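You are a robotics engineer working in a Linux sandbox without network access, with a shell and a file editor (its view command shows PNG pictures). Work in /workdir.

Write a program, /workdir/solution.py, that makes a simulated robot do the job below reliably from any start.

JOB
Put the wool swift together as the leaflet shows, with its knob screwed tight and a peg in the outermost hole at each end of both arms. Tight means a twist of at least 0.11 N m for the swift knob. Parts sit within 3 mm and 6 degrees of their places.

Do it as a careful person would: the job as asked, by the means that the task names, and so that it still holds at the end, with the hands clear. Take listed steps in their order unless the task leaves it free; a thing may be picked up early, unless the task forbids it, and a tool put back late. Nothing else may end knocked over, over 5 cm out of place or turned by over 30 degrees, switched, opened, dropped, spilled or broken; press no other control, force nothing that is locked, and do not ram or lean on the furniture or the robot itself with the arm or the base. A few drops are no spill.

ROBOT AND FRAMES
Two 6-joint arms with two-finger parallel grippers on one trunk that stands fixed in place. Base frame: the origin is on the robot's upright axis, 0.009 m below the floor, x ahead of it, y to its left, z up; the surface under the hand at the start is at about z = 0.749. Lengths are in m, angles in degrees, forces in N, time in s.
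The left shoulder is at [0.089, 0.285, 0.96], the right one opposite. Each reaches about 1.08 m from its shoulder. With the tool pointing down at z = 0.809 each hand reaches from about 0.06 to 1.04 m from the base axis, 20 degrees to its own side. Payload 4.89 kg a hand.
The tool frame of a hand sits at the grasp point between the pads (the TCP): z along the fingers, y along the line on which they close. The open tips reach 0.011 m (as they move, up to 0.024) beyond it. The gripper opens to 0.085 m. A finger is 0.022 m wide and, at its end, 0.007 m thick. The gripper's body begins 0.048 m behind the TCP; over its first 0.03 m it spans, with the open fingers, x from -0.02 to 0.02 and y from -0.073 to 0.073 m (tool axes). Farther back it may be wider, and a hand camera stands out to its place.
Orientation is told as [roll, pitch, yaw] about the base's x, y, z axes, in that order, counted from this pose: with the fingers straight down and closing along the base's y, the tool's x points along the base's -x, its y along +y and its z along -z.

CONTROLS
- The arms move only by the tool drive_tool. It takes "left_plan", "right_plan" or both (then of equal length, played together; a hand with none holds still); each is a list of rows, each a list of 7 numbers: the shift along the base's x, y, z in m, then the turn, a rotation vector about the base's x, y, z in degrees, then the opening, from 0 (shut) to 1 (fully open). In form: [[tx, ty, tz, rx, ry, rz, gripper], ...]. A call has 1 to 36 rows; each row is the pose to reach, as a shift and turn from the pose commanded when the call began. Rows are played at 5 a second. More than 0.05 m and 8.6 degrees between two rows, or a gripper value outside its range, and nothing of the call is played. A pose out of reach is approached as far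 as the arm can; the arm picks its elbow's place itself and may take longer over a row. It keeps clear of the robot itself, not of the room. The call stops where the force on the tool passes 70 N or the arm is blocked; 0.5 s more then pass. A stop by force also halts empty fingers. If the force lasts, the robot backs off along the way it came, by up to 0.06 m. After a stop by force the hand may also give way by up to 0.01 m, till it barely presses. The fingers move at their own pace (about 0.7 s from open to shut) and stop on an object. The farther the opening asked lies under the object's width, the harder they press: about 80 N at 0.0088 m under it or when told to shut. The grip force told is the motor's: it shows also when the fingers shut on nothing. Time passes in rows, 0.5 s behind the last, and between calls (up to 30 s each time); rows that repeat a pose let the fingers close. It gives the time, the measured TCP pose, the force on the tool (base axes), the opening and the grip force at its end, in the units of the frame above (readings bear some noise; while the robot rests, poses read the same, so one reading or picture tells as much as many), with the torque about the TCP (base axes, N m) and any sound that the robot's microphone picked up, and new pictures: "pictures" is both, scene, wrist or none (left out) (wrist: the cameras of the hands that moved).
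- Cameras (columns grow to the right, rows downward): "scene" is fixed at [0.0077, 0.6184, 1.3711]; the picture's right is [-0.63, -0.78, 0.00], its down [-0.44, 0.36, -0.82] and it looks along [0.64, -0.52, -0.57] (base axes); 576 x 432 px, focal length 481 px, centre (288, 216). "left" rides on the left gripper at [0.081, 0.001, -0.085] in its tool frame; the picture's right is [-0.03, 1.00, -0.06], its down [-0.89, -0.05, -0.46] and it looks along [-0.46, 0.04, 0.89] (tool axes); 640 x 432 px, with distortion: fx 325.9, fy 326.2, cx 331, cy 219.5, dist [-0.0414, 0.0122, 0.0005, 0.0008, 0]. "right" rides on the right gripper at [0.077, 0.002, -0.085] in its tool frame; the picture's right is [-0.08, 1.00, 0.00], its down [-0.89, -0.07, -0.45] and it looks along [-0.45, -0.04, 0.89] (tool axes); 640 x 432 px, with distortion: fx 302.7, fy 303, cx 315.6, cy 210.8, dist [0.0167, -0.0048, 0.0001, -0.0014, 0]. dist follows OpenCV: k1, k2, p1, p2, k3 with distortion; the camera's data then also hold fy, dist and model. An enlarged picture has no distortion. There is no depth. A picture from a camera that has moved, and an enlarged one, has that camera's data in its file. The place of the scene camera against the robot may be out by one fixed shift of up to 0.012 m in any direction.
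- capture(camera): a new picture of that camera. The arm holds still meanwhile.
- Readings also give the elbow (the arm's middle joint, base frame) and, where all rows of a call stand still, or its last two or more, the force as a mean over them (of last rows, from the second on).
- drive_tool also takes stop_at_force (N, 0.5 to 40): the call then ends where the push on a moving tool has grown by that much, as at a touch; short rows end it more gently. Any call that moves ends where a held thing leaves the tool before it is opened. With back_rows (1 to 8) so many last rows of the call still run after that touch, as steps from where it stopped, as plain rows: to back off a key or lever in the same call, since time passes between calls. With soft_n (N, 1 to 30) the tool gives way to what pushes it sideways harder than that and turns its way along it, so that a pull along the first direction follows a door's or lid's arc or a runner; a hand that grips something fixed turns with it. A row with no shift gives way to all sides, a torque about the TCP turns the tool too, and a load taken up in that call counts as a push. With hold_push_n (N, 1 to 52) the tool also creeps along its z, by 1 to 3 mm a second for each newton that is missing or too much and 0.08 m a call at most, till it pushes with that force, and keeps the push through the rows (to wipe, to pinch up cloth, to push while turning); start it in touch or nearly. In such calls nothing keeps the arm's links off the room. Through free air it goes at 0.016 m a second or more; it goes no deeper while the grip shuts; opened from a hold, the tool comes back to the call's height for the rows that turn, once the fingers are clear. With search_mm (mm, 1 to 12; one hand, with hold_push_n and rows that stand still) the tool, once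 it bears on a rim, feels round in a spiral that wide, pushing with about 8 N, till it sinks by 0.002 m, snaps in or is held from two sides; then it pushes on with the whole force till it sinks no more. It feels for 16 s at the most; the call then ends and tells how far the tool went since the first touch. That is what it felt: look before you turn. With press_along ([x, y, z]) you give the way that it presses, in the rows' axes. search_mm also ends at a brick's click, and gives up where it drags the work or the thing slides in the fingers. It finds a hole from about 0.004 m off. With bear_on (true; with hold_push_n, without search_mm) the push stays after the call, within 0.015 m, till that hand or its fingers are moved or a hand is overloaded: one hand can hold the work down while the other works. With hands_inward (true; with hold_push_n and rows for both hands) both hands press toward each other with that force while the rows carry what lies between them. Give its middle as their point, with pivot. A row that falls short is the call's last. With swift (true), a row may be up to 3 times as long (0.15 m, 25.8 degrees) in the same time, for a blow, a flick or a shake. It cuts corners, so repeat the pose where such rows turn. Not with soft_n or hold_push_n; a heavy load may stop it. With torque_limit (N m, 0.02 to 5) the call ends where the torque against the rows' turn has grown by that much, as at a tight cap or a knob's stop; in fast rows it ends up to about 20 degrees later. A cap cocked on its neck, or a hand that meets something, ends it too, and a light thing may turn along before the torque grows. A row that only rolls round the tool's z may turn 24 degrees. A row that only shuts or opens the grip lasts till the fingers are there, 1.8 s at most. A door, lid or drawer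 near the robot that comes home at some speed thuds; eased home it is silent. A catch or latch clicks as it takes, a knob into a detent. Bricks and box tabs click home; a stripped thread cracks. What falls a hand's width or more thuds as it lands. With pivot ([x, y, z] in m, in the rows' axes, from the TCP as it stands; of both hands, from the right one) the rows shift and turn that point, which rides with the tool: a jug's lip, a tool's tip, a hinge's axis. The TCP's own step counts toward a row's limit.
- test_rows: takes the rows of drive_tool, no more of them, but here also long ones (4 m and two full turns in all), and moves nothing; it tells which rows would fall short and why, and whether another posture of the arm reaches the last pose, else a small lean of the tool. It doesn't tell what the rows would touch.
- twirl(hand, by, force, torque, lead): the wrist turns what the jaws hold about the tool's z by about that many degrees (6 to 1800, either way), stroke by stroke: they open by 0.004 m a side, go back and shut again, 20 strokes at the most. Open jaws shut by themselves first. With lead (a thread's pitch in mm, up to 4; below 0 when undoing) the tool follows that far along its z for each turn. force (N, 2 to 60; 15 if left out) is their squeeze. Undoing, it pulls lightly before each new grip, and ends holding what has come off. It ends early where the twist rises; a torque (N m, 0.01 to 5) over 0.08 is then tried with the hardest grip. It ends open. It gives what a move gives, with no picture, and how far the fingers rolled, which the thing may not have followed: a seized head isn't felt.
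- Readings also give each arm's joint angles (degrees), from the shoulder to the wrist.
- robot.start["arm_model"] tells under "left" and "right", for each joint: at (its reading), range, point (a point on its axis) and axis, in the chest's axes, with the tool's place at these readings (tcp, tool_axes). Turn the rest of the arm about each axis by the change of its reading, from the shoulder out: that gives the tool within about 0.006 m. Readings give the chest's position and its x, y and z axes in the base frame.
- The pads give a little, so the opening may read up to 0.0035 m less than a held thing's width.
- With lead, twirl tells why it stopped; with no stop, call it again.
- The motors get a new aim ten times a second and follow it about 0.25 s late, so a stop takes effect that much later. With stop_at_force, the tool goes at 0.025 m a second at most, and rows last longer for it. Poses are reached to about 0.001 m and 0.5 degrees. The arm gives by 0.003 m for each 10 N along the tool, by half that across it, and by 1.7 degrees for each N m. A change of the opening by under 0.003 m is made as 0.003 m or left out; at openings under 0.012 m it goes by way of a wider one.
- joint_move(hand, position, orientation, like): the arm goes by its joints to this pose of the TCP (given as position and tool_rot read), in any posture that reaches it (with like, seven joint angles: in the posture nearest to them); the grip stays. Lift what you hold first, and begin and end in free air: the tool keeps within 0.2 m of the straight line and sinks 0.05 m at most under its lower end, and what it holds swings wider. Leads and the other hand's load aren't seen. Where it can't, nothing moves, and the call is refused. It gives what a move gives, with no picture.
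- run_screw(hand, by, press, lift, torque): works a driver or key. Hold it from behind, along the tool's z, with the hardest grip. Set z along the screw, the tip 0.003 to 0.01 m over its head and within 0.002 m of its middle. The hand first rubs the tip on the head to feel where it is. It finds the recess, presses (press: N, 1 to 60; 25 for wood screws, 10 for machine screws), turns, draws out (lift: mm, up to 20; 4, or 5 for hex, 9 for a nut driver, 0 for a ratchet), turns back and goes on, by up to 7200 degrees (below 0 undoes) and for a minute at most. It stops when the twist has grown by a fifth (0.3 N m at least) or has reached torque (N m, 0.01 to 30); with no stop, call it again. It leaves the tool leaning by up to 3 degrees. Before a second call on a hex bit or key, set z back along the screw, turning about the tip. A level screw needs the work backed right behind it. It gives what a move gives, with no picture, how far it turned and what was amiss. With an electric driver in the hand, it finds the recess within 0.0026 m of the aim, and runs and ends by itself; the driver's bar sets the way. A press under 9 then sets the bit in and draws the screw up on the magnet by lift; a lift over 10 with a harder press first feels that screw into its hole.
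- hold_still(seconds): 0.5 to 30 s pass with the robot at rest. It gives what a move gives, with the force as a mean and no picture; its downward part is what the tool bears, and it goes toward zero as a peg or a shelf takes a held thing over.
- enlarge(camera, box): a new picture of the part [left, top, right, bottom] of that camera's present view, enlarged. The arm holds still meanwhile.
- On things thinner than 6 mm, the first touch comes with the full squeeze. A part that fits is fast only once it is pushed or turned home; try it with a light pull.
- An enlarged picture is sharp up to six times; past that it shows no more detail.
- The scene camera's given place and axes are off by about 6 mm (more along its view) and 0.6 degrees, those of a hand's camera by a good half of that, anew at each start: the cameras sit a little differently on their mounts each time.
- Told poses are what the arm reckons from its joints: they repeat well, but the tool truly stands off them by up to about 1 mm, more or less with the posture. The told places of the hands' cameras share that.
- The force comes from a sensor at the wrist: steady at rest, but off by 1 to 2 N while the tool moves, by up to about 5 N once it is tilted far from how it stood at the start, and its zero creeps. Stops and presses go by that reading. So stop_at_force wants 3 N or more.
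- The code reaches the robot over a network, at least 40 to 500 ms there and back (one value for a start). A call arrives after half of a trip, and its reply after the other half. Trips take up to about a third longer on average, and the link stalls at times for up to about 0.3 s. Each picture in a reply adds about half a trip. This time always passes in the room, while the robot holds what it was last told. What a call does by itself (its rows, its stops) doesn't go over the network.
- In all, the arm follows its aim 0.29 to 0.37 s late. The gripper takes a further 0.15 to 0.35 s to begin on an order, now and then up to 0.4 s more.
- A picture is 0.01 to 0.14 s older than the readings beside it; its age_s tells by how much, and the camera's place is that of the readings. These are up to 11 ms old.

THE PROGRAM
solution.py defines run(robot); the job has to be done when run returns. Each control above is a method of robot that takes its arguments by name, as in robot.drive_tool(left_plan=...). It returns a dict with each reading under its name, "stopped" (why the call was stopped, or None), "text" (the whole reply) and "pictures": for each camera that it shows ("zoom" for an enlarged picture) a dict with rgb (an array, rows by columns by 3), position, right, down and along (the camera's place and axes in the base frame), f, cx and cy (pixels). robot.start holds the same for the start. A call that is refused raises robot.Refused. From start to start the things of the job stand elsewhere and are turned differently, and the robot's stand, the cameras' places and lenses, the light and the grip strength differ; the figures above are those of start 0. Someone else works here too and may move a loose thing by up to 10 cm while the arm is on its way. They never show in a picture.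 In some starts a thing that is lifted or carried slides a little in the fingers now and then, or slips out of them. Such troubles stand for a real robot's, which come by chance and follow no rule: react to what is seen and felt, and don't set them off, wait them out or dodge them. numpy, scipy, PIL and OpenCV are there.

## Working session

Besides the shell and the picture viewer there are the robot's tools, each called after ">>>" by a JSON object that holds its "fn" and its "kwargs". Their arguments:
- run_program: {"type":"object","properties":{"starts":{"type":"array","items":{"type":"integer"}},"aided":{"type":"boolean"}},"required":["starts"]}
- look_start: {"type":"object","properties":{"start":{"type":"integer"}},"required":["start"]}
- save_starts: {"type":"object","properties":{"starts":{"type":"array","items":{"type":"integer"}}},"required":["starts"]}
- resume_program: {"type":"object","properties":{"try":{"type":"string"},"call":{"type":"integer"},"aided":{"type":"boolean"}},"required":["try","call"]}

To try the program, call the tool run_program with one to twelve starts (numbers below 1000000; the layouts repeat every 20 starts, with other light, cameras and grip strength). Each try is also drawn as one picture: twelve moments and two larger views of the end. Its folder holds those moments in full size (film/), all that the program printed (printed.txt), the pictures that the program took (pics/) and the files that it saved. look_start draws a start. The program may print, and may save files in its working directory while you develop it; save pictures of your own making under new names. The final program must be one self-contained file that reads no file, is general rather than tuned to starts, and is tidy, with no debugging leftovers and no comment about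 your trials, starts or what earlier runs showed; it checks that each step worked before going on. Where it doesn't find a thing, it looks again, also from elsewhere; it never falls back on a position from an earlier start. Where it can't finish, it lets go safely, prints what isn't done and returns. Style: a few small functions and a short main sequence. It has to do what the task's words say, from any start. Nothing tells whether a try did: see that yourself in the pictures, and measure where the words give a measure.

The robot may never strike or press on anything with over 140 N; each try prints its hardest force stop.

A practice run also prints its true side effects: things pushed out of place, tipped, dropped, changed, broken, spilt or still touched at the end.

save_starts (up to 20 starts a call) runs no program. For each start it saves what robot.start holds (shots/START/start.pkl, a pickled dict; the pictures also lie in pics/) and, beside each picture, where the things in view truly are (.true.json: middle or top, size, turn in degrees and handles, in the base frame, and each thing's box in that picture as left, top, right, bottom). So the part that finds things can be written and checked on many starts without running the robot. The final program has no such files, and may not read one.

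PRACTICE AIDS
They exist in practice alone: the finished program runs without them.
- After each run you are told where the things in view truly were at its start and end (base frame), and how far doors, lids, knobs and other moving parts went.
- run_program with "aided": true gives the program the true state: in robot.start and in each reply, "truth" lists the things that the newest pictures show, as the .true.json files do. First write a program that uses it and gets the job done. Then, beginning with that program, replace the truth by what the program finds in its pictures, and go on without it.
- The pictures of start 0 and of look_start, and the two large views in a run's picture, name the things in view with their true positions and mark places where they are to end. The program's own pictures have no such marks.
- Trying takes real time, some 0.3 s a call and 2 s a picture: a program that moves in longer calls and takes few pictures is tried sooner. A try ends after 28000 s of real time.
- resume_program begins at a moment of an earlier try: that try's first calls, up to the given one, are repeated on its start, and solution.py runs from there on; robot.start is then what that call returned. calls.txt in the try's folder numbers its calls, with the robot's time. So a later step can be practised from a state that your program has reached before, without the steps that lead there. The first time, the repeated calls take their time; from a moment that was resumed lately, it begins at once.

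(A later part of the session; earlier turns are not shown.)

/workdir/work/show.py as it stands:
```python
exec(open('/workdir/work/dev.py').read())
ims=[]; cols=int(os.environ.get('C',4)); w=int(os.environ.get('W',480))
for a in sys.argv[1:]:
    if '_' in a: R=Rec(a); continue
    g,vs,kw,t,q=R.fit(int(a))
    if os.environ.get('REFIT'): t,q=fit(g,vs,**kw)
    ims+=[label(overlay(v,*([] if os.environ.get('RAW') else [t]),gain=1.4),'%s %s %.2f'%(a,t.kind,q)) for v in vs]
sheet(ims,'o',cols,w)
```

```bash
cd /workdir && grep -n "^ 6[45][0-9] \|SOUND" runs/036_start5002/log.txt | head -3; awk '/^ 6[4-9][0-9] /{p=1} p' runs/036_start5002/log.txt | cut -c1-170 | head -90
```

```text
280:   SOUND thud
884: 640 1399.7 r n=10 [ 0.781  -0.4274  1.066 ] [0.0, 0.4, -90.5] w17.7 F [-1.   1.2 -1.5] Tz -0.03  
886: 641 1404.7 r n=20 [ 0.7844 -0.2142  1.0655] [-0.1, 0.0, 56.1] w17.7 F [-0.8  0.6 -0.7] Tz -0.04  
 640 1399.7 r n=10 [ 0.781  -0.4274  1.066 ] [0.0, 0.4, -90.5] w17.7 F [-1.   1.2 -1.5] Tz -0.03  
      TRUTH swift peg [0.784, -0.213, 1.017] 121.0 0 [0.958, 1.076]
 641 1404.7 r n=20 [ 0.7844 -0.2142  1.0655] [-0.1, 0.0, 56.1] w17.7 F [-0.8  0.6 -0.7] Tz -0.04  
      TRUTH swift peg [0.784, -0.181, 1.018] 143.0 1 [0.959, 1.077]
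 642 1406.5 r n=4 [ 0.7846 -0.1823  1.066 ] [0.0, -0.4, 78.1] w17.7 F [-0.8  0.7 -1.2] Tz -0.02  
  FIT 155 arm end n=1 q=1.00 [ 0.8859 -0.1849  0.8277] d [2.8 1.5 0.4] r [0.  0.  0.1] yaw -11.6 s 1.073
  FIT 156 arm end n=1 q=0.36 [ 0.8819 -0.1873  0.8375] d [-0.7 -1.7 -0.8] r [ 0.  0. -1.] yaw -12.7 s 1.073
      TRUTH swift peg [0.784, -0.181, 1.085] 143.0 1 [1.026, 1.144]
 644 1409.0 r n=4 [ 0.7837 -0.1824  1.1335] [0.0, -0.3, 78.1] w17.7 F [-0.6  0.4 -1.3] Tz -0.05  
      TRUTH swift peg [0.838, -0.199, 1.086] 147.0 0 [1.027, 1.145]
 645 1410.8 r n=4 [ 0.8383 -0.199   1.1341] [-0.4, 0.4, 78.1] w17.7 F [-0.9  1.4 -1.7] Tz -0.03  
      TRUTH swift peg [0.885, -0.184, 0.915] 148.0 1 [0.857, 0.974]
 646 1419.0 r n=36 [ 0.8856 -0.1846  0.9636] [0.1, 0.8, 78.6] w17.7 F [-0.8  1.  -1.3] Tz -0.02 {'stop_at_force': 5} 
      TRUTH swift peg [0.885, -0.184, 0.916] 148.0 1 [0.857, 0.975]
 647 1420.2 r n=1 [ 0.8856 -0.1847  0.9639] [0.1, 0.7, 78.6] w17.7 F [-0.9  0.7 -1.6] Tz -0.01 {'stop_at_force': 5} 
  FIT 157 peg n=1 q=0.83 [ 0.8856 -0.1846  0.9751] d [ 0.2  0.  -0. ] r [ 0.4 -0.1  0. ] yaw 78.6 s 1.073
  FIT 158 peg n=1 q=0.86 [ 0.8854 -0.1851  0.9757] d [-0.3  0.1  0.5] r [ 0.3 -0.3  0. ] yaw 78.6 s 1.073
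  FIT 159 peg n=1 q=0.66 [ 0.8844 -0.1882  0.9687] d [-3.6  0.5  3.5] r [ 0.1 -3.4  0. ] yaw 78.6 s 1.073
  FIT 160 peg n=1 q=0.57 [ 0.8843 -0.1885  0.9604] d [-3.9  0.6  5.2] r [-0.1 -5.6  0. ] yaw 78.6 s 1.073
      TRUTH swift peg [0.886, -0.184, 0.899] 148.0 0 [0.84, 0.958]
 649 1423.3 r n=5 [ 0.8858 -0.1848  0.9468] [-0.2, 0.1, 78.1] w17.7 F [-0.9  1.1 -0.5] Tz -0.02 {'stop_at_force': 5} 
  FIT 161 peg n=1 q=1.00 [ 0.8855 -0.1848  0.958 ] d [-0.1  0.3  0. ] r [0. 0. 0.] yaw 78.1 s 1.073
  FIT 162 arm end n=1 q=0.85 [ 0.8859 -0.1853  0.828 ] d [ 0.1 -0.4  0.3] r [0. 0. 0.] yaw -11.6 s 1.073
  FIT 163 peg n=1 q=1.00 [ 0.8854 -0.1849  0.958 ] d [-0.1  0.  -0. ] r [0. 0. 0.] yaw 78.1 s 1.073
  FIT 164 arm end n=1 q=0.84 [ 0.8859 -0.1854  0.8282] d [-0.  -0.1  0.2] r [0. 0. 0.] yaw -11.6 s 1.073
      TRUTH swift peg [0.886, -0.185, 0.898] 148.0 0 [0.84, 0.957]
 652 1426.5 r n=4 [ 0.8861 -0.1862  0.9464] [-0.2, 0.1, 78.1] w17.7 F [-0.6  1.  -0.6] Tz -0.03  
      TRUTH swift peg [0.886, -0.185, 0.898] 148.0 0 [0.839, 0.957]
  FIT 165 peg n=1 q=1.00 [ 0.8861 -0.1861  0.9576] d [ 0.3 -0.3 -0. ] r [0. 0. 0.] yaw 78.1 s 1.073
  FIT 166 arm end n=1 q=0.88 [ 0.886  -0.1853  0.8282] d [0.1 0.  0.2] r [0. 0. 0.] yaw -11.6 s 1.073
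      TRUTH swift peg [0.886, -0.186, 0.899] 148.0 0 [0.84, 0.958]
 654 1429.0 r n=4 [ 0.8863 -0.1864  0.9467] [-0.2, 0.1, 78.1] w17.7 F [-0.7  1.  -1. ] Tz -0.05  
  FIT 167 peg n=1 q=1.00 [ 0.8863 -0.1863  0.9579] d [ 0. -0.  0.] r [0. 0. 0.] yaw 78.1 s 1.073
  FIT 168 arm end n=1 q=0.89 [ 0.886  -0.1852  0.8282] d [0.1 0.1 0.2] r [0. 0. 0.] yaw -11.6 s 1.073
      TRUTH swift peg [0.886, -0.186, 0.899] 148.0 0 [0.84, 0.957]
 656 1430.8 r n=1 [ 0.8863 -0.1864  0.9466] [-0.1, 0.1, 78.1] w17.7 F [-0.7  1.1 -1.2] Tz -0.05  
      TRUTH swift peg [0.886, -0.186, 0.883] 148.0 0 [0.824, 0.942]
 657 1434.2 r n=12 [ 0.8867 -0.1865  0.9314] [-0.1, 0.1, 78.1] w17.7 F [-0.9  0.9 -0.9] Tz -0.02 {'stop_at_force': 5} 
      TRUTH swift peg [0.886, -0.186, 0.883] 148.0 0 [0.825, 0.942]
  FIT 169 arm end n=1 q=0.69 [ 0.8861 -0.1855  0.8283] d [ 0.2 -0.1  0.3] r [ 0.  0. -0.] yaw -11.6 s 1.073
      TRUTH swift peg [0.886, -0.186, 0.872] 148.0 0 [0.813, 0.931]
 659 1437.9 r n=10 [ 0.8864 -0.1865  0.9196] [-0.1, 0.1, 78.1] w17.7 F [-1.   0.8 -0.9] Tz -0.04 {'stop_at_force': 5} 
      TRUTH swift arm [0.685, -0.144, 0.819] 168.0 0 [0.81, 0.829]
      TRUTH swift peg [0.643, -0.345, 0.87] 21.0 0 [0.812, 0.929]
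      TRUTH swift peg [0.886, -0.186, 0.87] 149.0 0 [0.811, 0.929]
 660 1440.1 r n=4 [ 0.8864 -0.1864  0.9197] [-0.1, 0.1, 78.1] w33.3 F [-0.9  1.3 -0.6] Tz -0.04  
== set_peg arm end call 660
== locate peg peg call 660
!! TROUBLE in locate no peg was seen
  MAP fallen peg [ 0.9916 -0.1871  0.7627] yaw 116 score 1.30
 661 1442.8 r n=6 [ 0.8824 -0.1872  1.0403] [-0.2, 0.1, 78.1] w33.6 F [-1.5  0.5 -0.9] Tz -0.04  
 662 1445.2 r n=7 [ 0.8909 -0.2185  1.0416] [-0.1, 0.1, 115.7] w33.6 F [-0.8  0.8 -0.8] Tz -0.03  
 664 1447.3 r n=3 [ 0.8998 -0.2613  1.0415] [-0.1, 0.1, 115.7] w33.3 F [-1.1  1.3 -0.9] Tz -0.04  
  FIT 170 fallen peg n=2 q=0.72 [ 0.9949 -0.186   0.7627] d [-0.4 -3.5  0.1] r [0.  0.  0.2] yaw 115.9 s 1.073
  FIT 171 fallen peg n=2 q=0.49 [ 0.9902 -0.1764  0.7636] d [-10.3   3.4   0.9] r [ 0.   0.  -1.3] yaw -65.6 s 1.073
== fetch fallen peg peg call 665
 666 1450.8 r n=7 [ 0.8826 -0.1882  1.041 ] [0.2, 45.0, 116.0] w30.4 F [-1.9  0.7 -0.3] Tz 0.13  
      TRUTH swift spindle foot [0.686, -0.143, 0.797] 123.0 0 [0.747, 0.847]
      TRUTH swift cross foot [0.686, -0.143, 0.758] 33.0 180 [0.747, 0.769]
      TRUTH swift spacer [0.686, -0.143, 0.787] 53.0 0 [0.769, 0.805]
      TRUTH swift arm [0.686, -0.144, 0.819] 167.0 0 [0.81, 0.828]
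      TRUTH swift arm [0.686, -0.144, 0.819] 78.0 179 [0.807, 0.831]
      TRUTH swift washer [0.685, -0.144, 0.831] -9.0 1 [0.828, 0.834]
      TRUTH swift washer [0.685, -0.143, 0.808] -111.0 0 [0.805, 0.811]
      TRUTH swift peg [0.137, -0.206, 0.05] 101.0 111 [0.017, 0.084]
      TRUTH swift peg [0.725, 0.058, 0.87] -57.0 4 [0.811, 0.93]
      TRUTH swift peg [0.889, -0.193, 0.871] 152.0 5 [0.811, 0.931]
      TRUTH swift knob [0.686, -0.143, 0.847] 43.0 0 [0.835, 0.859]
   SOUND thud
 667 1459.0 r n=36 [ 0.9316 -0.175   0.876 ] [0.3, 45.0, 116.0] w30.4 F [-2.2  1.  -0.5] Tz 0.15 {'stop_at_force': 5} 
      TRUTH swift arm [0.686, -0.143, 0.819] 163.0 0 [0.81, 0.829]
      TRUTH swift arm [0.686, -0.143, 0.819] 72.0 180 [0.809, 0.829]
      TRUTH swift washer [0.686, -0.143, 0.831] -14.0 0 [0.828, 0.833]
      TRUTH swift washer [0.686, -0.143, 0.808] -112.0 0 [0.805, 0.811]
      TRUTH swift peg [-0.683, -0.874, 0.016] 174.0 89 [0.002, 0.03]
      TRUTH swift peg [0.79, -0.011, 0.016] -119.0 89 [0.002, 0.029]
      TRUTH swift peg [0.975, -0.264, 0.772] 64.0 87 [0.756, 0.787]
   SOUND thud, thud, thud, thud
 668 1463.6 r n=18 [ 0.9431 -0.1724  0.7986] [0.3, 45.0, 116.0] w30.4 F [-1.8  1.5 -0.3] Tz 0.09 {'stop_at_force': 5} 
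      TRUTH swift arm [0.686, -0.143, 0.819] 163.0 0 [0.811, 0.828]
      TRUTH swift arm [0.686, -0.143, 0.819] 72.0 180 [0.81, 0.828]
      TRUTH swift washer [0.686, -0.143, 0.83] -14.0 0 [0.828, 0.833]
      TRUTH swift peg [-0.719, -0.869, 0.016] -8.0 89 [0.004, 0.027]
      TRUTH swift peg [0.976, -0.267, 0.756] 59.0 89 [0.744, 0.768]
  FIT 172 fallen peg n=1 q=0.65 [ 0.9955 -0.1866  0.7627] d [-0.8 -0.2  0. ] r [0. 0. 0.] yaw 115.9 s 1.073
      TRUTH swift peg [-0.794, -0.854, 0.016] 165.0 89 [0.003, 0.029]
 670 1467.5 r n=11 [ 0.944  -0.1725  0.7735] [-0.4, 45.1, 115.5] w30.4 F [-2.1  0.7  0.1] Tz 0.13 {'stop_at_force': 5} 
 671 1469.9 r n=4 [ 0.944  -0.1725  0.7735] [-0.4, 45.1, 115.5] w0.0 F [-1.9  0.6 -0.3] Tz 0.1  
!! TROUBLE in fetch the fingers did not close on the fallen peg
!! TROUBLE in set_peg the fingers did not close on the fallen peg
```

```bash
cd /workdir && grep -H -i "slipped\|dropped" runs/*/printed.txt | cut -c1-150 | awk -F: '{print $1, $2 $3}' | sed 's/printed.txt//' | uniq -c | tail -70
```

```text
      1 runs/022_start46/ Trouble the lower arm slipped out of the fingers.
      1 runs/033_start5067/ Trouble the spacer slipped out of the fingers.
      1 runs/033_start5099/ Trouble the upper arm slipped out of the fingers.
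      1 runs/036_start46/ Trouble the spacer slipped out of the fingers.
      1 runs/036_start46/ (dropped peg)
      1 runs/036_start46/ Trouble the peg slipped out of the fingers.
      1 runs/036_start5001/ Trouble the spindle foot slipped out of the fingers.
      1 runs/036_start5001/ Trouble the washer slipped out of the fingers.
      1 runs/036_start5001/ (dropped peg)
      1 runs/036_start5001/ Trouble the peg slipped out of the fingers.
      1 runs/036_start5002/ Trouble the lower arm slipped out of the fingers.
      2 runs/036_start5002/ Trouble the upper arm slipped out of the fingers.
      1 runs/036_start5002/ (dropped peg)
      1 runs/036_start5002/ Trouble the peg slipped out of the fingers.
      1 runs/036_start5003/ (dropped peg)
      1 runs/036_start5003/ Trouble the peg slipped out of the fingers.
      1 runs/036_start5005/ (dropped peg)
      1 runs/036_start5005/ Trouble the peg slipped out of the fingers.
      1 runs/036_start5009/ (dropped peg)
      1 runs/036_start5009/ Trouble the peg slipped out of the fingers.
      1 runs/036_start5011/ (dropped peg)
      1 runs/036_start5011/ Trouble the peg slipped out of the fingers.
      1 runs/036_start5012/ (dropped peg)
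      1 runs/036_start5012/ Trouble the peg slipped out of the fingers.
      1 runs/036_start5024/ (dropped peg)
      1 runs/036_start5024/ Trouble the peg slipped out of the fingers.
      1 runs/036_start5036/ (dropped peg)
      1 runs/036_start5036/ Trouble the peg slipped out of the fingers.
      1 runs/036_start5058/ Trouble the washer slipped out of the fingers.
      1 runs/036_start5074/ (dropped peg)
      1 runs/036_start5074/ Trouble the peg slipped out of the fingers.
```

```bash
cd /workdir && for d in runs/02[0-9]_* runs/03[0-6]_*; do if [ -f $d/log.txt ]; then grep -H -i "left the\|leaves\|no longer in\|held thing" $d/log.txt | cut -c1-230; fi; done | head -40; ls -d runs/0[23]* | sed 's/_start.*//' | uniq -c
```

```text
runs/022_start46/log.txt: 104  185.8 l n=7 [0.6173 0.4205 0.8694] [-0.2, -0.1, 86.1] w0.0 F [-0.5  0.5 -0.2] Tz 0.0  stopped in row 5 (left hand): the held thing left the tool; the commanded pose is now the measured one
runs/022_start46/log.txt: 485  866.1 l n=28 [0.6168 0.0227 0.8224] [0.1, -0.2, -23.7] w8.2 F [-0.7 -0.2  1.8] Tz -0.02 {'stop_at_force': 5} stopped in row 20 (left hand): the held thing left the tool; the commanded pose is now the
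runs/033_start5067/log.txt:  92  152.5 r n=7 [ 0.7358 -0.1788  0.8831] [0.1, 0.1, 4.3] w21.7 F [-0.5  0.1  0.8] Tz -0.01  stopped in row 5 (right hand): the held thing left the tool; the commanded pose is now the measured one
runs/033_start5099/log.txt: 245  456.1 r n=7 [0.5433 0.1807 0.9013] [0.2, 0.3, 84.3] w0.0 F [ 0.2 -0.6 -0.2] Tz 0.0  stopped in row 7 (right hand): the held thing left the tool; the commanded pose is now the measured one
runs/036_start46/log.txt: 196  394.8 l n=7 [0.801  0.1718 0.928 ] [0.0, -0.1, -14.8] w23.5 F [-0.2  0.4 -0.6] Tz -0.01  stopped in row 7 (left hand): the held thing left the tool; the commanded pose is now the measured one
runs/036_start5001/log.txt: 115  223.1 l n=9 [0.7211 0.1371 0.9002] [-0.2, -0.3, -79.1] w0.0 F [-0.1 -0.6  0. ] Tz 0.0  stopped in row 6 (left hand): the held thing left the tool; the commanded pose is now the measured one
runs/036_start5001/log.txt: 280  523.4 l n=20 [0.6747 0.197  0.9241] [0.3, 0.1, 42.4] w0.0 F [-0.1 -0.5  0.2] Tz -0.01  stopped in row 7 (left hand): the held thing left the tool; the commanded pose is now the measured one
runs/036_start5002/log.txt: 205  420.7 l n=9 [0.6891 0.2217 0.9575] [0.0, 0.0, -93.6] w0.0 F [-0.1  0.1 -0.2] Tz 0.0  stopped in row 9 (left hand): the held thing left the tool; the commanded pose is now the measured one
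runs/036_start5002/log.txt: 280  573.0 l n=9 [0.6292 0.29   0.9121] [-0.3, 0.1, 82.7] w0.0 F [-0.5 -0.3  0.2] Tz 0.01  stopped in row 7 (left hand): the held thing left the tool; the commanded pose is now the measured one
runs/036_start5002/log.txt: 320  649.8 l n=9 [0.627  0.2893 0.9056] [-0.1, 0.0, 83.1] w0.0 F [-0.4 -0.2 -0.4] Tz -0.03  stopped in row 6 (left hand): the held thing left the tool; the commanded pose is now the measured one
runs/036_start5058/log.txt: 330  688.9 l n=17 [0.773  0.266  0.9256] [0.1, -0.2, 34.8] w0.0 F [-0.7  0.1 -0.3] Tz -0.01  stopped in row 5 (left hand): the held thing left the tool; the commanded pose is now the measured one
      1 runs/020
      1 runs/021
     12 runs/022
      1 runs/023
      1 runs/024
      1 runs/025
      1 runs/026
      1 runs/027
     12 runs/033
      4 runs/034
      3 runs/035
     12 runs/036
```

```bash
cd /workdir && grep -H "arm end n=2" runs/03[345]_*/log.txt | awk '{print $1,$3,$7,$8,$9,$10,$11,$12,$13,$14,$15,$16,$17}' | sed 's/runs.//; s/.log.txt://' | sort -k3 | head -24; echo; grep -H "arm end n=2" runs/03[345]_*/log.txt | wc -l
```

```text
033_start5024 146 q=0.16 [ 0.5595 -0.1988 0.81 ] d [ 5.3 -7. 0.2]
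033_start5024 186 q=0.16 [ 0.5597 -0.1985 0.8097] d [ 5. -6.8 -0. ]
033_start5036 207 q=0.16 [ 0.7271 -0.2494 0.8236] d [-6. 44.6 0.9] r [0.
033_start5036 191 q=0.16 [ 0.7274 -0.2494 0.8228] d [-6. 44.9 0.2] r [0.
033_start5024 176 q=0.17 [ 0.5586 -0.1891 0.8105] d [-4.4 -6.8 0.8] r [
033_start5036 183 q=0.18 [ 0.7273 -0.2495 0.8229] d [-5.9 44.8 0.3] r [0.
033_start5024 166 q=0.21 [ 0.5592 -0.1899 0.8083] d [-3.6 -6.4 -1.5] r [
033_start5036 199 q=0.22 [ 0.7273 -0.2494 0.8228] d [-5.9 44.8 0.2] r [0.
033_start5024 156 q=0.23 [ 0.5592 -0.1896 0.8087] d [-3.8 -6.3 -1. ] r
033_start5024 134 q=0.26 [0.5318 0.1893 0.8127] d [-2.8 -6.5 2.9] r [ 0.
033_start5008 118 q=0.39 [ 0.4392 -0.111 0.8105] d [-1.5 -9.3 -0.5] r [
033_start5017 106 q=0.47 [ 0.4618 -0.1645 0.8205] d [-3.2 -4.7 1.4] r [
033_start46 138 q=0.61 [0.8271 0.0053 0.82 ] d [5.2 4.4 0.5] r [0.
033_start5099 107 q=0.67 [ 0.5714 -0.3713 0.8128] d [-1. -0.1 0.6] r [
033_start5068 102 q=0.76 [ 0.8157 -0.0999 0.8105] d [ 2.5 -23. 0.1] r
033_start5036 152 q=0.77 [ 0.4556 -0.1228 0.8234] d [ 0.2 -1.7 1. ]
033_start5068 118 q=0.79 [ 0.4633 -0.0102 0.8117] d [ -4.3 -27.2 1.2] r
033_start5008 102 q=0.86 [ 0.8017 -0.078 0.8091] d [ 4.6 -5.2 -1.8] r
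033_start5050 104 q=0.89 [ 0.4706 -0.1238 0.8092] d [-0.9 -6.4 0.3] r [
033_start5068 146 q=0.89 [0.6845 0.1209 0.8111] d [ 0.6 -28.3 0.4] r [
033_start5050 132 q=0.90 [ 0.6555 -0.3324 0.8087] d [-0.4 -3.3 -0.4] r [
033_start46 106 q=0.90 [0.6239 0.1793 0.8202] d [ 1.5 -9. 0.1] r [
033_start5024 104 q=0.91 [ 0.354 -0.0181 0.8115] d [-0.7 -1.3 1.4] r [
033_start5067 137 q=0.91 [ 0.7608 -0.2916 0.8164] d [3.1 0.1 0.1] r [

53
```

```bash
cd /workdir && for s in 5036 5012; do echo "#### $s"; awk '/== set_peg/{c++} c>=1' runs/036_start$s/log.txt | grep -E "==|!!|SOUND|stopped|MAP fallen|FIT [0-9]+ fallen|peg n=2" | grep -v "== locate\|== fetch\|== put" | cut -c1-200 | head -75; done
```

```text
#### 5036
== set_peg arm end call 399
  FIT 95 peg n=2 q=0.99 [ 0.7357 -0.3918  0.8662] d [-0.2  0.6  0.2] r [0. 0. 0.] yaw 113.6 s 1.000
   SOUND thud
!! TROUBLE in set_peg the peg slipped out of the fingers
== let_go call 410
== survey 0.04 call 412
== set_peg arm end call 440
  FIT 97 peg n=2 q=0.09 [ 0.7445 -0.3721  0.8661] d [16.7 -2.3  0.1] r [0. 0. 0.] yaw 110.4 s 1.000
  FIT 98 peg n=2 q=0.94 [ 0.7389 -0.4409  0.8656] d [-2.5  2.  -0.4] r [0. 0. 0.] yaw 110.4 s 1.000
== set_peg arm end call 472
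  FIT 115 peg n=2 q=0.94 [ 0.7306 -0.49    0.8657] d [-2.4  1.8 -0.3] r [0. 0. 0.] yaw 110.4 s 1.000
== set_peg arm end call 504
  FIT 136 peg n=2 q=0.99 [ 0.7226 -0.5396  0.866 ] d [-2.8  1.6 -0.1] r [0. 0. 0.] yaw 110.4 s 1.000
== set_peg arm end call 534
!! TROUBLE in locate no peg was seen
  MAP fallen peg [ 0.7803 -0.3111  0.7625] yaw 70 score 1.22
  FIT 155 fallen peg n=2 q=0.87 [ 0.7837 -0.3102  0.7626] d [ 2.  -2.8  0.1] r [0.  0.  0.4] yaw 70.4 s 1.000
  FIT 156 fallen peg n=2 q=0.39 [ 0.7776 -0.313   0.762 ] d [ 2.7 -1.9 -0.5] r [0.  0.  0.5] yaw -109.5 s 1.000
  FIT 157 fallen peg n=1 q=0.85 [ 0.783  -0.3105  0.7626] d [-0.5  0.5  0. ] r [0.  0.  0.3] yaw 70.7 s 1.000
!! TROUBLE in set_peg the arm end was not seen where it should be
== let_go call 548
== set_down right peg call 549
 558 1149.8 r n=12 [ 0.7908 -0.2876  0.7844] [0.3, 41.2, 70.8] w13.6 F [1.3 2.1 3.2] Tz -0.06 {'stop_at_force': 5} stopped in row 11 (right hand): the force on the tool changed by as much as was asked
 559 1151.1 r n=4 [ 0.7911 -0.287   0.783 ] [0.5, 40.7, 70.9] w13.6 F [1.  1.3 4.1] Tz -0.04 {'stop_at_force': 5} stopped in row 3 (right hand): the force on the tool changed by as much as was asked; 
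== survey -0.04 call 561
== inspect peg right call 589
  FIT 164 peg n=2 q=0.09 [ 0.8527 -0.1899  0.9182] d [  8. -14.   0.] r [0. 0. 0.] yaw 74.3 s 1.000
  FIT 165 peg n=2 q=0.12 [ 0.8371 -0.1943  0.9071] d [-0.5  4.8 -0.4] r [ 0. -0. -0.] yaw 74.3 s 1.000
  FIT 166 peg n=2 q=0.12 [ 0.8262 -0.1964  0.9165] d [-5.3  9.8 -1.7] r [0. 0. 0.] yaw 74.3 s 1.000
  FIT 167 peg n=2 q=0.07 [ 0.8355 -0.196   0.9081] d [-2.6  6.   0.5] r [ 0. -0. -0.] yaw 74.3 s 1.000
!! TROUBLE in inspect the peg does not sit in its place
== inspect peg right call 597
  FIT 168 peg n=2 q=0.05 [ 0.4717 -0.0981  0.9191] d [-5.5 -5.   0.6] r [ 0.  0. -0.] yaw 74.3 s 1.000
  FIT 169 peg n=2 q=0.09 [ 0.4645 -0.0979  0.907 ] d [-7.3 -3.  -1. ] r [-0. -0.  0.] yaw 74.3 s 1.000
  FIT 170 peg n=2 q=0.12 [ 0.4697 -0.0993  0.9183] d [-7.2 -3.4 -0.2] r [ 0.  0. -0.] yaw 74.3 s 1.000
  FIT 171 peg n=2 q=0.14 [ 0.4519 -0.0878  0.9068] d [-1.  11.9 -0.3] r [-0. -0.  0.] yaw 74.3 s 1.000
!! TROUBLE in inspect the peg does not sit in its place
== inspect peg right call 605
  FIT 172 peg n=2 q=0.09 [ 0.6067 -0.336   0.9176] d [ 6.6 -6.7 -0.5] r [0. 0. 0.] yaw -15.6 s 1.000
  FIT 173 peg n=2 q=0.03 [ 0.6005 -0.3408  0.908 ] d [ 1.8 -8.   1.1] r [-0. -0.  0.] yaw -15.6 s 1.000
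  FIT 174 peg n=2 q=0.14 [ 0.5911 -0.336   0.9194] d [ -8.4 -10.8   1.4] r [0. 0. 0.] yaw -15.6 s 1.000
  FIT 175 peg n=2 q=0.19 [ 0.6032 -0.3409  0.9069] d [ 4.5 -7.4  0. ] r [-0. -0.  0.] yaw -15.6 s 1.000
!! TROUBLE in inspect the peg does not sit in its place
== set_peg arm end call 613
  FIT 176 peg n=2 q=0.08 [ 0.745  -0.3935  0.866 ] d [-0.8  2.5 -0.1] r [0. 0. 0.] yaw 110.7 s 1.000
  FIT 177 peg n=2 q=0.12 [ 0.7369 -0.4431  0.8663] d [-1.   2.7  0.3] r [0. 0. 0.] yaw 110.7 s 1.000
  FIT 178 peg n=2 q=0.11 [ 0.7336 -0.4918  0.8661] d [-2.  -2.1  0.1] r [0. 0. 0.] yaw 110.7 s 1.000
  FIT 179 peg n=2 q=0.11 [ 0.7198 -0.5397  0.8659] d [ 1.4  2.8 -0.1] r [0. 0. 0.] yaw 110.7 s 1.000
!! TROUBLE in locate no peg was seen
  MAP fallen peg [ 0.836  -0.309   0.7625] yaw 90 score 1.21
  FIT 180 fallen peg n=2 q=0.56 [ 0.8385 -0.3085  0.7619] d [ 0.5 -2.5 -0.6] r [ 0.   0.  -0.8] yaw 88.8 s 1.000
  FIT 181 fallen peg n=2 q=0.82 [ 0.8386 -0.3075  0.7618] d [-1.4  2.6 -0.7] r [ 0.   0.  -0.9] yaw -91.3 s 1.000
  FIT 182 fallen peg n=1 q=0.86 [ 0.8389 -0.308   0.7618] d [0.4 0.4 0. ] r [0.  0.  0.1] yaw -91.2 s 1.000
== set_peg arm end call 780
!! TROUBLE in locate no peg was seen
  MAP fallen peg [ 0.7797 -0.3129  0.7625] yaw 73 score 1.16
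  FIT 315 fallen peg n=2 q=0.86 [ 0.7839 -0.3084  0.7625] d [ 5.6 -2.7 -0. ] r [ 0.   0.  -0.8] yaw 71.9 s 1.000
  FIT 316 fallen peg n=2 q=0.39 [ 0.7774 -0.3126  0.7619] d [ 0.4 -2.2 -0.6] r [ 0.   0.  -0.6] yaw -107.9 s 1.000
 787 1465.2 r n=36 [ 0.792  -0.2837  0.867 ] [0.1, 44.5, 71.9] w28.8 F [1.1 2.4 1.2] Tz -0.06 {'stop_at_force': 5} stopped in row 36 (right hand): the force on the tool changed by as much as was asked
!! TROUBLE in fetch the right hand met something on its way down
!! TROUBLE in set_peg the right hand met something on its way down
== let_go call 787
== survey 0.02 call 789
== inspect peg right call 817
  FIT 317 peg n=2 q=0.09 [ 0.8342 -0.1568  0.9179] d [-1.9 -3.8 -0.5] r [ 0.  0. -0.] yaw 83.9 s 1.000
  FIT 318 peg n=2 q=0.04 [ 0.8394 -0.1611  0.9093] d [-5.9 -4.3  1.4] r [ 0. -0.  0.] yaw 83.9 s 1.000
  FIT 319 peg n=2 q=0.12 [ 0.8308 -0.1547  0.9178] d [-0.2 -0.1 -0.5] r [ 0.  0. -0.] yaw 83.9 s 1.000
  FIT 320 peg n=2 q=0.10 [ 0.8358 -0.1524  0.9075] d [ 2.3  0.1 -0.6] r [ 0. -0.  0.] yaw 83.9 s 1.000
!! TROUBLE in inspect the peg does not sit in its place
== set_peg arm end call 825
  FIT 321 peg n=2 q=0.10 [ 0.745  -0.3937  0.8662] d [0.8 1.5 0.2] r [0. 0. 0.] yaw 110.7 s 1.000
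  FIT 322 peg n=2 q=0.12 [ 0.7418 -0.4422  0.8659] d [-0.1 -3.3 -0.1] r [0. 0. 0.] yaw 110.7 s 1.000
  FIT 323 peg n=2 q=0.11 [ 0.729  -0.4926  0.8657] d [ 0.5  1.4 -0.3] r [0. 0. 0.] yaw 110.7 s 1.000
  FIT 324 peg n=2 q=0.14 [ 0.7195 -0.54    0.8657] d [ 2.8  2.1 -0.4] r [0. 0. 0.] yaw 110.7 s 1.000
!! TROUBLE in locate no peg was seen
#### 5012
== set_peg arm end call 431
  FIT 97 peg n=2 q=0.87 [ 0.6675 -0.5441  0.8511] d [-0.3 -2.3 -0.3] r [0. 0. 0.] yaw 76.0 s 0.925
!! TROUBLE in set_peg the peg slipped out of the fingers
== let_go call 442
== survey 0.04 call 444
== set_peg arm end call 472
  FIT 99 peg n=2 q=0.06 [ 0.6647 -0.5453  0.8518] d [-2.   0.4  0.4] r [0. 0. 0.] yaw 76.3 s 0.925
  FIT 100 peg n=2 q=0.94 [ 0.6994 -0.5103  0.8515] d [ 0.2 -1.9  0.1] r [0. 0. 0.] yaw 76.3 s 0.925
== set_peg arm end call 503
  FIT 117 peg n=2 q=0.93 [ 0.764  -0.4436  0.8517] d [ 0.2 -2.6  0.3] r [0. 0. 0.] yaw 76.3 s 0.925
== set_peg arm end call 541
  FIT 144 peg n=2 q=0.92 [ 0.732  -0.4768  0.8514] d [ 0.4 -2.5  0. ] r [0. 0. 0.] yaw 76.3 s 0.925
== set_peg arm end call 570
!! TROUBLE in locate no peg was seen
  MAP fallen peg [0.7739 0.1652 0.7557] yaw 96 score 1.06
  FIT 161 fallen peg n=2 q=0.36 [0.7778 0.1645 0.7555] d [-1.1 -3.8 -0.1] r [ 0.   0.  -0.7] yaw 95.3 s 0.925
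  FIT 162 fallen peg n=2 q=0.39 [0.778  0.1652 0.7556] d [ 0.4  4.1 -0.1] r [0.  0.  0.3] yaw -83.7 s 0.925
  FIT 163 fallen peg n=1 q=0.37 [0.7776 0.1653 0.7556] d [-0.1 -0.4  0. ] r [0.  0.  0.5] yaw -83.2 s 0.925
 581 1143.1 r n=6 [0.7809 0.1417 0.7754] [0.2, 45.2, -83.4] w28.1 F [1.  1.6 1.2] Tz 0.15 {'stop_at_force': 5} stopped in row 6 (right hand): the force on the tool changed by as much as was asked; the
!! TROUBLE in fetch the right hand met something on its way down
!! TROUBLE in set_peg the right hand met something on its way down
== let_go call 581
== survey -0.04 call 583
== inspect peg right call 611
  FIT 164 peg n=2 q=0.94 [ 0.5218 -0.4083  0.9002] d [-0.7  0.7  1.9] r [0. 0. 0.] yaw -2.5 s 0.925
  FIT 165 peg n=2 q=0.27 [ 0.5239 -0.4112  0.8887] d [1.3 2.4 0.3] r [-0. -0.  0.] yaw -2.5 s 0.925
== inspect peg right call 615
  FIT 166 peg n=2 q=0.94 [ 0.5354 -0.0554  0.8994] d [1.  0.1 0.8] r [0. 0. 0.] yaw -2.5 s 0.925
  FIT 167 peg n=2 q=0.40 [ 0.5357 -0.0519  0.8889] d [ 1.2 -0.9  0.3] r [-0. -0. -0.] yaw -2.5 s 0.925
== inspect peg right call 619
  FIT 168 peg n=2 q=0.94 [ 0.7056 -0.2369  0.899 ] d [ 0.  -0.5 -0.3] r [ 0.  0. -0.] yaw 87.7 s 0.925
  FIT 169 peg n=2 q=0.37 [ 0.7092 -0.235   0.8895] d [2.  0.6 0.4] r [-0.  0. -0.] yaw 87.7 s 0.925
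== set_peg arm end call 623
  FIT 170 peg n=2 q=0.07 [ 0.6647 -0.5451  0.8518] d [-2.1  1.3  0.4] r [0. 0. 0.] yaw 76.0 s 0.925
  FIT 171 peg n=2 q=0.09 [ 0.6966 -0.5111  0.8517] d [-1.5  1.7  0.2] r [0. 0. 0.] yaw 76.0 s 0.925
  FIT 172 peg n=2 q=0.12 [ 0.7629 -0.4407  0.8515] d [2.9 0.6 0.1] r [0. 0. 0.] yaw 76.0 s 0.925
  FIT 173 peg n=2 q=0.09 [ 0.7291 -0.4779  0.8516] d [-1.4  1.3  0.2] r [0. 0. 0.] yaw 76.0 s 0.925
!! TROUBLE in locate no peg was seen
  MAP fallen peg [ 0.6127 -0.4927  0.7557] yaw 136 score 1.10
  FIT 174 fallen peg n=2 q=0.33 [ 0.6216 -0.4965  0.756 ] d [-9.1 -3.4  0.3] r [0.  0.  2.3] yaw 138.6 s 0.925
  FIT 175 fallen peg n=2 q=0.26 [ 0.6156 -0.4873  0.7563] d [-1.6  5.9  0.6] r [0.  0.  8.5] yaw -35.2 s 0.925
  MAP fallen peg [0.7739 0.1652 0.7557] yaw 96 score 1.06
  FIT 176 fallen peg n=2 q=0.37 [0.778  0.1643 0.756 ] d [-1.3 -4.   0.3] r [ 0.   0.  -0.1] yaw 95.9 s 0.925
  FIT 177 fallen peg n=2 q=0.38 [0.7779 0.1653 0.7557] d [0.3 4.  0. ] r [0.  0.  0.5] yaw -83.5 s 0.925
  FIT 178 fallen peg n=1 q=0.30 [0.7775 0.165  0.7557] d [ 0.2 -0.5  0. ] r [0.  0.  0.3] yaw -83.2 s 0.925
!! TROUBLE in fetch the fallen peg was not seen where it should be
!! TROUBLE in set_peg the fallen peg was not seen where it should be
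== let_go call 658
== survey 0.02 call 660
== inspect peg right call 688
  FIT 179 peg n=2 q=0.93 [ 0.5221 -0.4083  0.9   ] d [-0.5  0.7  1.7] r [0. 0. 0.] yaw -2.5 s 0.925
  FIT 180 peg n=2 q=0.23 [ 0.5238 -0.4113  0.8893] d [1.2 2.4 0.9] r [-0. -0.  0.] yaw -2.5 s 0.925
== inspect peg right call 692
  FIT 181 peg n=2 q=0.96 [ 0.5352 -0.0553  0.8998] d [0.8 0.2 1.2] r [0. 0. 0.] yaw -2.5 s 0.925
  FIT 182 peg n=2 q=0.42 [ 0.5357 -0.0519  0.8893] d [ 1.1 -1.   0.6] r [ 0. -0.  0.] yaw -2.5 s 0.925
== inspect peg right call 696
  FIT 183 peg n=2 q=0.96 [ 0.7057 -0.2371  0.8996] d [-0.2 -0.7  0.3] r [ 0.  0. -0.] yaw 87.7 s 0.925
  FIT 184 peg n=2 q=0.32 [ 0.709  -0.2354  0.8892] d [1.6 0.8 0. ] r [-0. -0.  0.] yaw 87.7 s 0.925
== set_peg arm end call 700
  FIT 185 peg n=2 q=0.07 [ 0.6646 -0.545   0.8518] d [-2.   1.4  0.4] r [0. 0. 0.] yaw 76.0 s 0.925
  FIT 186 peg n=2 q=0.10 [ 0.6967 -0.5111  0.8517] d [-1.4  1.6  0.3] r [0. 0. 0.] yaw 76.0 s 0.925
  FIT 187 peg n=2 q=0.07 [ 0.7667 -0.4421  0.8519] d [ 2.4 -3.3  0.5] r [0. 0. 0.] yaw 76.0 s 0.925
  FIT 188 peg n=2 q=0.09 [ 0.7291 -0.4774  0.8517] d [-1.   1.4  0.3] r [0. 0. 0.] yaw 76.0 s 0.925
!! TROUBLE in locate no peg was seen
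  MAP fallen peg [ 0.6127 -0.4927  0.7557] yaw 136 score 1.08
  FIT 189 fallen peg n=2 q=0.32 [ 0.6217 -0.4964  0.7557] d [-9.1 -3.6  0. ] r [0.  0.  2.7] yaw 138.7 s 0.925
  FIT 190 fallen peg n=2 q=0.25 [ 0.6136 -0.4894  0.7559] d [-1.7  3.   0.3] r [0.  0.  2.6] yaw -41.4 s 0.925
  MAP fallen peg [0.7739 0.1652 0.7557] yaw 95 score 1.07
  FIT 191 fallen peg n=2 q=0.37 [0.778  0.1643 0.7556] d [-1.3 -4.  -0. ] r [0.  0.  0.1] yaw 95.5 s 0.925
  FIT 192 fallen peg n=2 q=0.41 [0.778  0.1653 0.7552] d [ 0.3  4.1 -0.4] r [0.  0.  0.9] yaw -83.7 s 0.925
  FIT 193 fallen peg n=1 q=0.36 [0.7777 0.165  0.7552] d [ 0.3 -0.3  0. ] r [0.  0.  0.6] yaw -83.1 s 0.925
 735 1420.0 r n=6 [0.7809 0.1413 0.7758] [0.0, 45.0, -83.4] w28.1 F [0.7 2.1 1. ] Tz 0.12 {'stop_at_force': 5} stopped in row 6 (right hand): the force on the tool changed by as much as was asked; the
!! TROUBLE in fetch the right hand met something on its way down
!! TROUBLE in set_peg the right hand met something on its way down
== let_go call 735
```

```bash
cd /workdir && awk '/^ 330 /{p=1} p' runs/036_start5058/log.txt | grep -E "washer|!!" | cut -c1-170 | head -24
```

```text
!! TROUBLE in add_part the washer slipped out of the fingers
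      TRUTH swift washer [0.805, 0.341, 0.763] -27.0 90 [0.747, 0.78]
  MAP washer [ 0.9151 -0.494   0.7523] yaw -3 score 0.05
== locate washer washer call 360
  FIT 92 washer n=2 q=0.00 [ 0.9197 -0.496   0.7693] d [ 4.7 -1.8  0. ] r [0. 0. 0.] yaw -3.3 s 1.063
  FIT 93 washer n=2 q=0.00 [ 0.9117 -0.4929  0.7523] d [-3.4  0.9  0. ] r [0. 0. 0.] yaw -3.3 s 1.063
!! TROUBLE in locate no washer was seen
!! TROUBLE in add_part no washer was seen
  MAP washer [0.8149 0.344  0.7523] yaw 4 score 0.07
== locate washer washer call 394
  FIT 94 washer n=2 q=0.11 [0.819  0.3451 0.7695] d [4.2 0.8 0.2] r [0. 0. 0.] yaw 3.9 s 1.063
  FIT 95 washer n=2 q=0.17 [0.8191 0.3494 0.7526] d [4.6 5.1 0.3] r [0. 0. 0.] yaw 3.9 s 1.063
!! TROUBLE in locate no washer was seen
!! TROUBLE in add_part no washer was seen
  MAP washer [ 0.8769 -0.108   0.7523] yaw 3 score 0.05
== locate washer washer call 428
  FIT 96 washer n=2 q=0.02 [ 0.8792 -0.1081  0.7692] d [ 2.2 -0.2 -0.1] r [0. 0. 0.] yaw 3.3 s 1.063
  FIT 97 washer n=2 q=0.04 [ 0.8884 -0.1109  0.7524] d [11.3 -3.6  0.1] r [0. 0. 0.] yaw 3.3 s 1.063
!! TROUBLE in locate no washer was seen
!! TROUBLE in add_part no washer was seen
  MAP washer [0.813  0.344  0.7523] yaw 4 score 0.06
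== locate washer washer call 461
  FIT 98 washer n=2 q=0.15 [0.8185 0.3462 0.7695] d [5.7 1.8 0.2] r [0. 0. 0.] yaw 3.9 s 1.063
  FIT 99 washer n=2 q=0.18 [0.8191 0.3494 0.7525] d [6.5 4.9 0.3] r [0. 0. 0.] yaw 3.9 s 1.063
```

```bash
cd /workdir && RAW=1 C=4 W=420 python work/show.py 036_start5058 95 036_start5012 161 174 036_start5036 158 159; grep "TRUTH swift peg" runs/036_start5012/log.txt | awk '$8>60' | tail -3;  grep "TRUTH swift peg" runs/036_start5001/log.txt | awk '$8>40' | tail -3; awk '/^ 54[0-9] /{p=1} p' runs/036_start5036/log.txt | cut -c1-150 | head -30
```

```text
      TRUTH swift peg [0.631, -0.059, 0.823] 80.0 81 [0.807, 0.839]
      TRUTH swift peg [0.639, -0.022, 0.75] -119.0 89 [0.738, 0.761]
      TRUTH swift peg [0.699, -0.352, 0.75] 156.0 89 [0.74, 0.759]
      TRUTH swift peg [0.875, -0.287, 1.097] 147.0 89 [1.084, 1.11]
      TRUTH swift peg [0.786, -0.279, 1.09] -132.0 74 [1.062, 1.118]
      TRUTH swift peg [0.77, -0.28, 1.087] -116.0 73 [1.058, 1.117]
 540 1104.3 r n=7 [ 0.7934 -0.2854  1.0422] [0.0, 44.7, 70.4] w29.6 F [0.2 2.6 0.7] Tz 0.07  
      TRUTH swift peg [0.842, -0.167, 0.863] -53.0 3 [0.808, 0.919]
 541 1112.3 r n=36 [ 0.7926 -0.2858  0.8634] [0.3, 45.2, 70.6] w29.6 F [1.2 1.8 1.3] Tz -0.08 {'stop_at_force': 5} 
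      TRUTH swift spindle foot [0.652, -0.143, 0.795] 37.0 0 [0.748, 0.841]
      TRUTH swift arm [0.652, -0.143, 0.816] 85.0 2 [0.806, 0.825]
      TRUTH swift arm [0.652, -0.143, 0.816] 175.0 174 [0.788, 0.845]
      TRUTH swift washer [0.653, -0.143, 0.827] 69.0 4 [0.823, 0.831]
      TRUTH swift washer [0.653, -0.143, 0.805] -77.0 1 [0.802, 0.807]
      TRUTH swift peg [0.85, -0.156, 0.846] -50.0 10 [0.79, 0.902]
      TRUTH swift peg [0.468, -0.128, 0.882] -79.0 6 [0.827, 0.938]
      TRUTH swift peg [0.637, -0.334, 0.864] 100.0 2 [0.809, 0.92]
      TRUTH swift knob [0.653, -0.143, 0.841] 130.0 0 [0.83, 0.852]
 542 1115.9 r n=14 [ 0.7921 -0.2856  0.7999] [-0.2, 44.1, 70.5] w29.6 F [-1.   2.2  4.8] Tz 0.21 {'stop_at_force': 5} 
      TRUTH swift peg [0.468, -0.129, 0.882] -79.0 6 [0.827, 0.938]
      TRUTH swift peg [0.637, -0.334, 0.864] 100.0 2 [0.809, 0.919]
  FIT 157 fallen peg n=1 q=0.85 [ 0.783  -0.3105  0.7626] d [-0.5  0.5  0. ] r [0.  0.  0.3] yaw 70.7 s 1.000
      TRUTH swift spindle foot [0.66, -0.144, 0.803] 39.0 5 [0.748, 0.858]
      TRUTH swift cross foot [0.656, -0.144, 0.766] -51.0 175 [0.748, 0.785]
      TRUTH swift spacer [0.659, -0.144, 0.793] 133.0 5 [0.774, 0.813]
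      TRUTH swift arm [0.661, -0.145, 0.824] 90.0 8 [0.813, 0.835]
      TRUTH swift arm [0.661, -0.145, 0.824] 180.0 170 [0.78, 0.869]
      TRUTH swift washer [0.663, -0.144, 0.835] 73.0 9 [0.829, 0.84]
      TRUTH swift washer [0.661, -0.144, 0.813] -76.0 5 [0.809, 0.817]
      TRUTH swift peg [0.861, -0.143, 0.838] -46.0 15 [0.782, 0.894]
      TRUTH swift peg [0.515, -0.083, 0.759] 27.0 86 [0.744, 0.773]
      TRUTH swift peg [0.668, -0.335, 0.872] 92.0 11 [0.817, 0.928]
      TRUTH swift knob [0.663, -0.144, 0.849] 132.0 5 [0.836, 0.862]
 544 1118.5 r n=7 [ 0.7911 -0.2858  0.7736] [0.2, 46.1, 70.6] w29.6 F [1.4 2.5 0.3] Tz -0.07 {'stop_at_force': 5} 
      TRUTH swift cross foot [0.657, -0.144, 0.766] -51.0 175 [0.748, 0.785]
      TRUTH swift spacer [0.66, -0.144, 0.793] 133.0 5 [0.774, 0.813]
```

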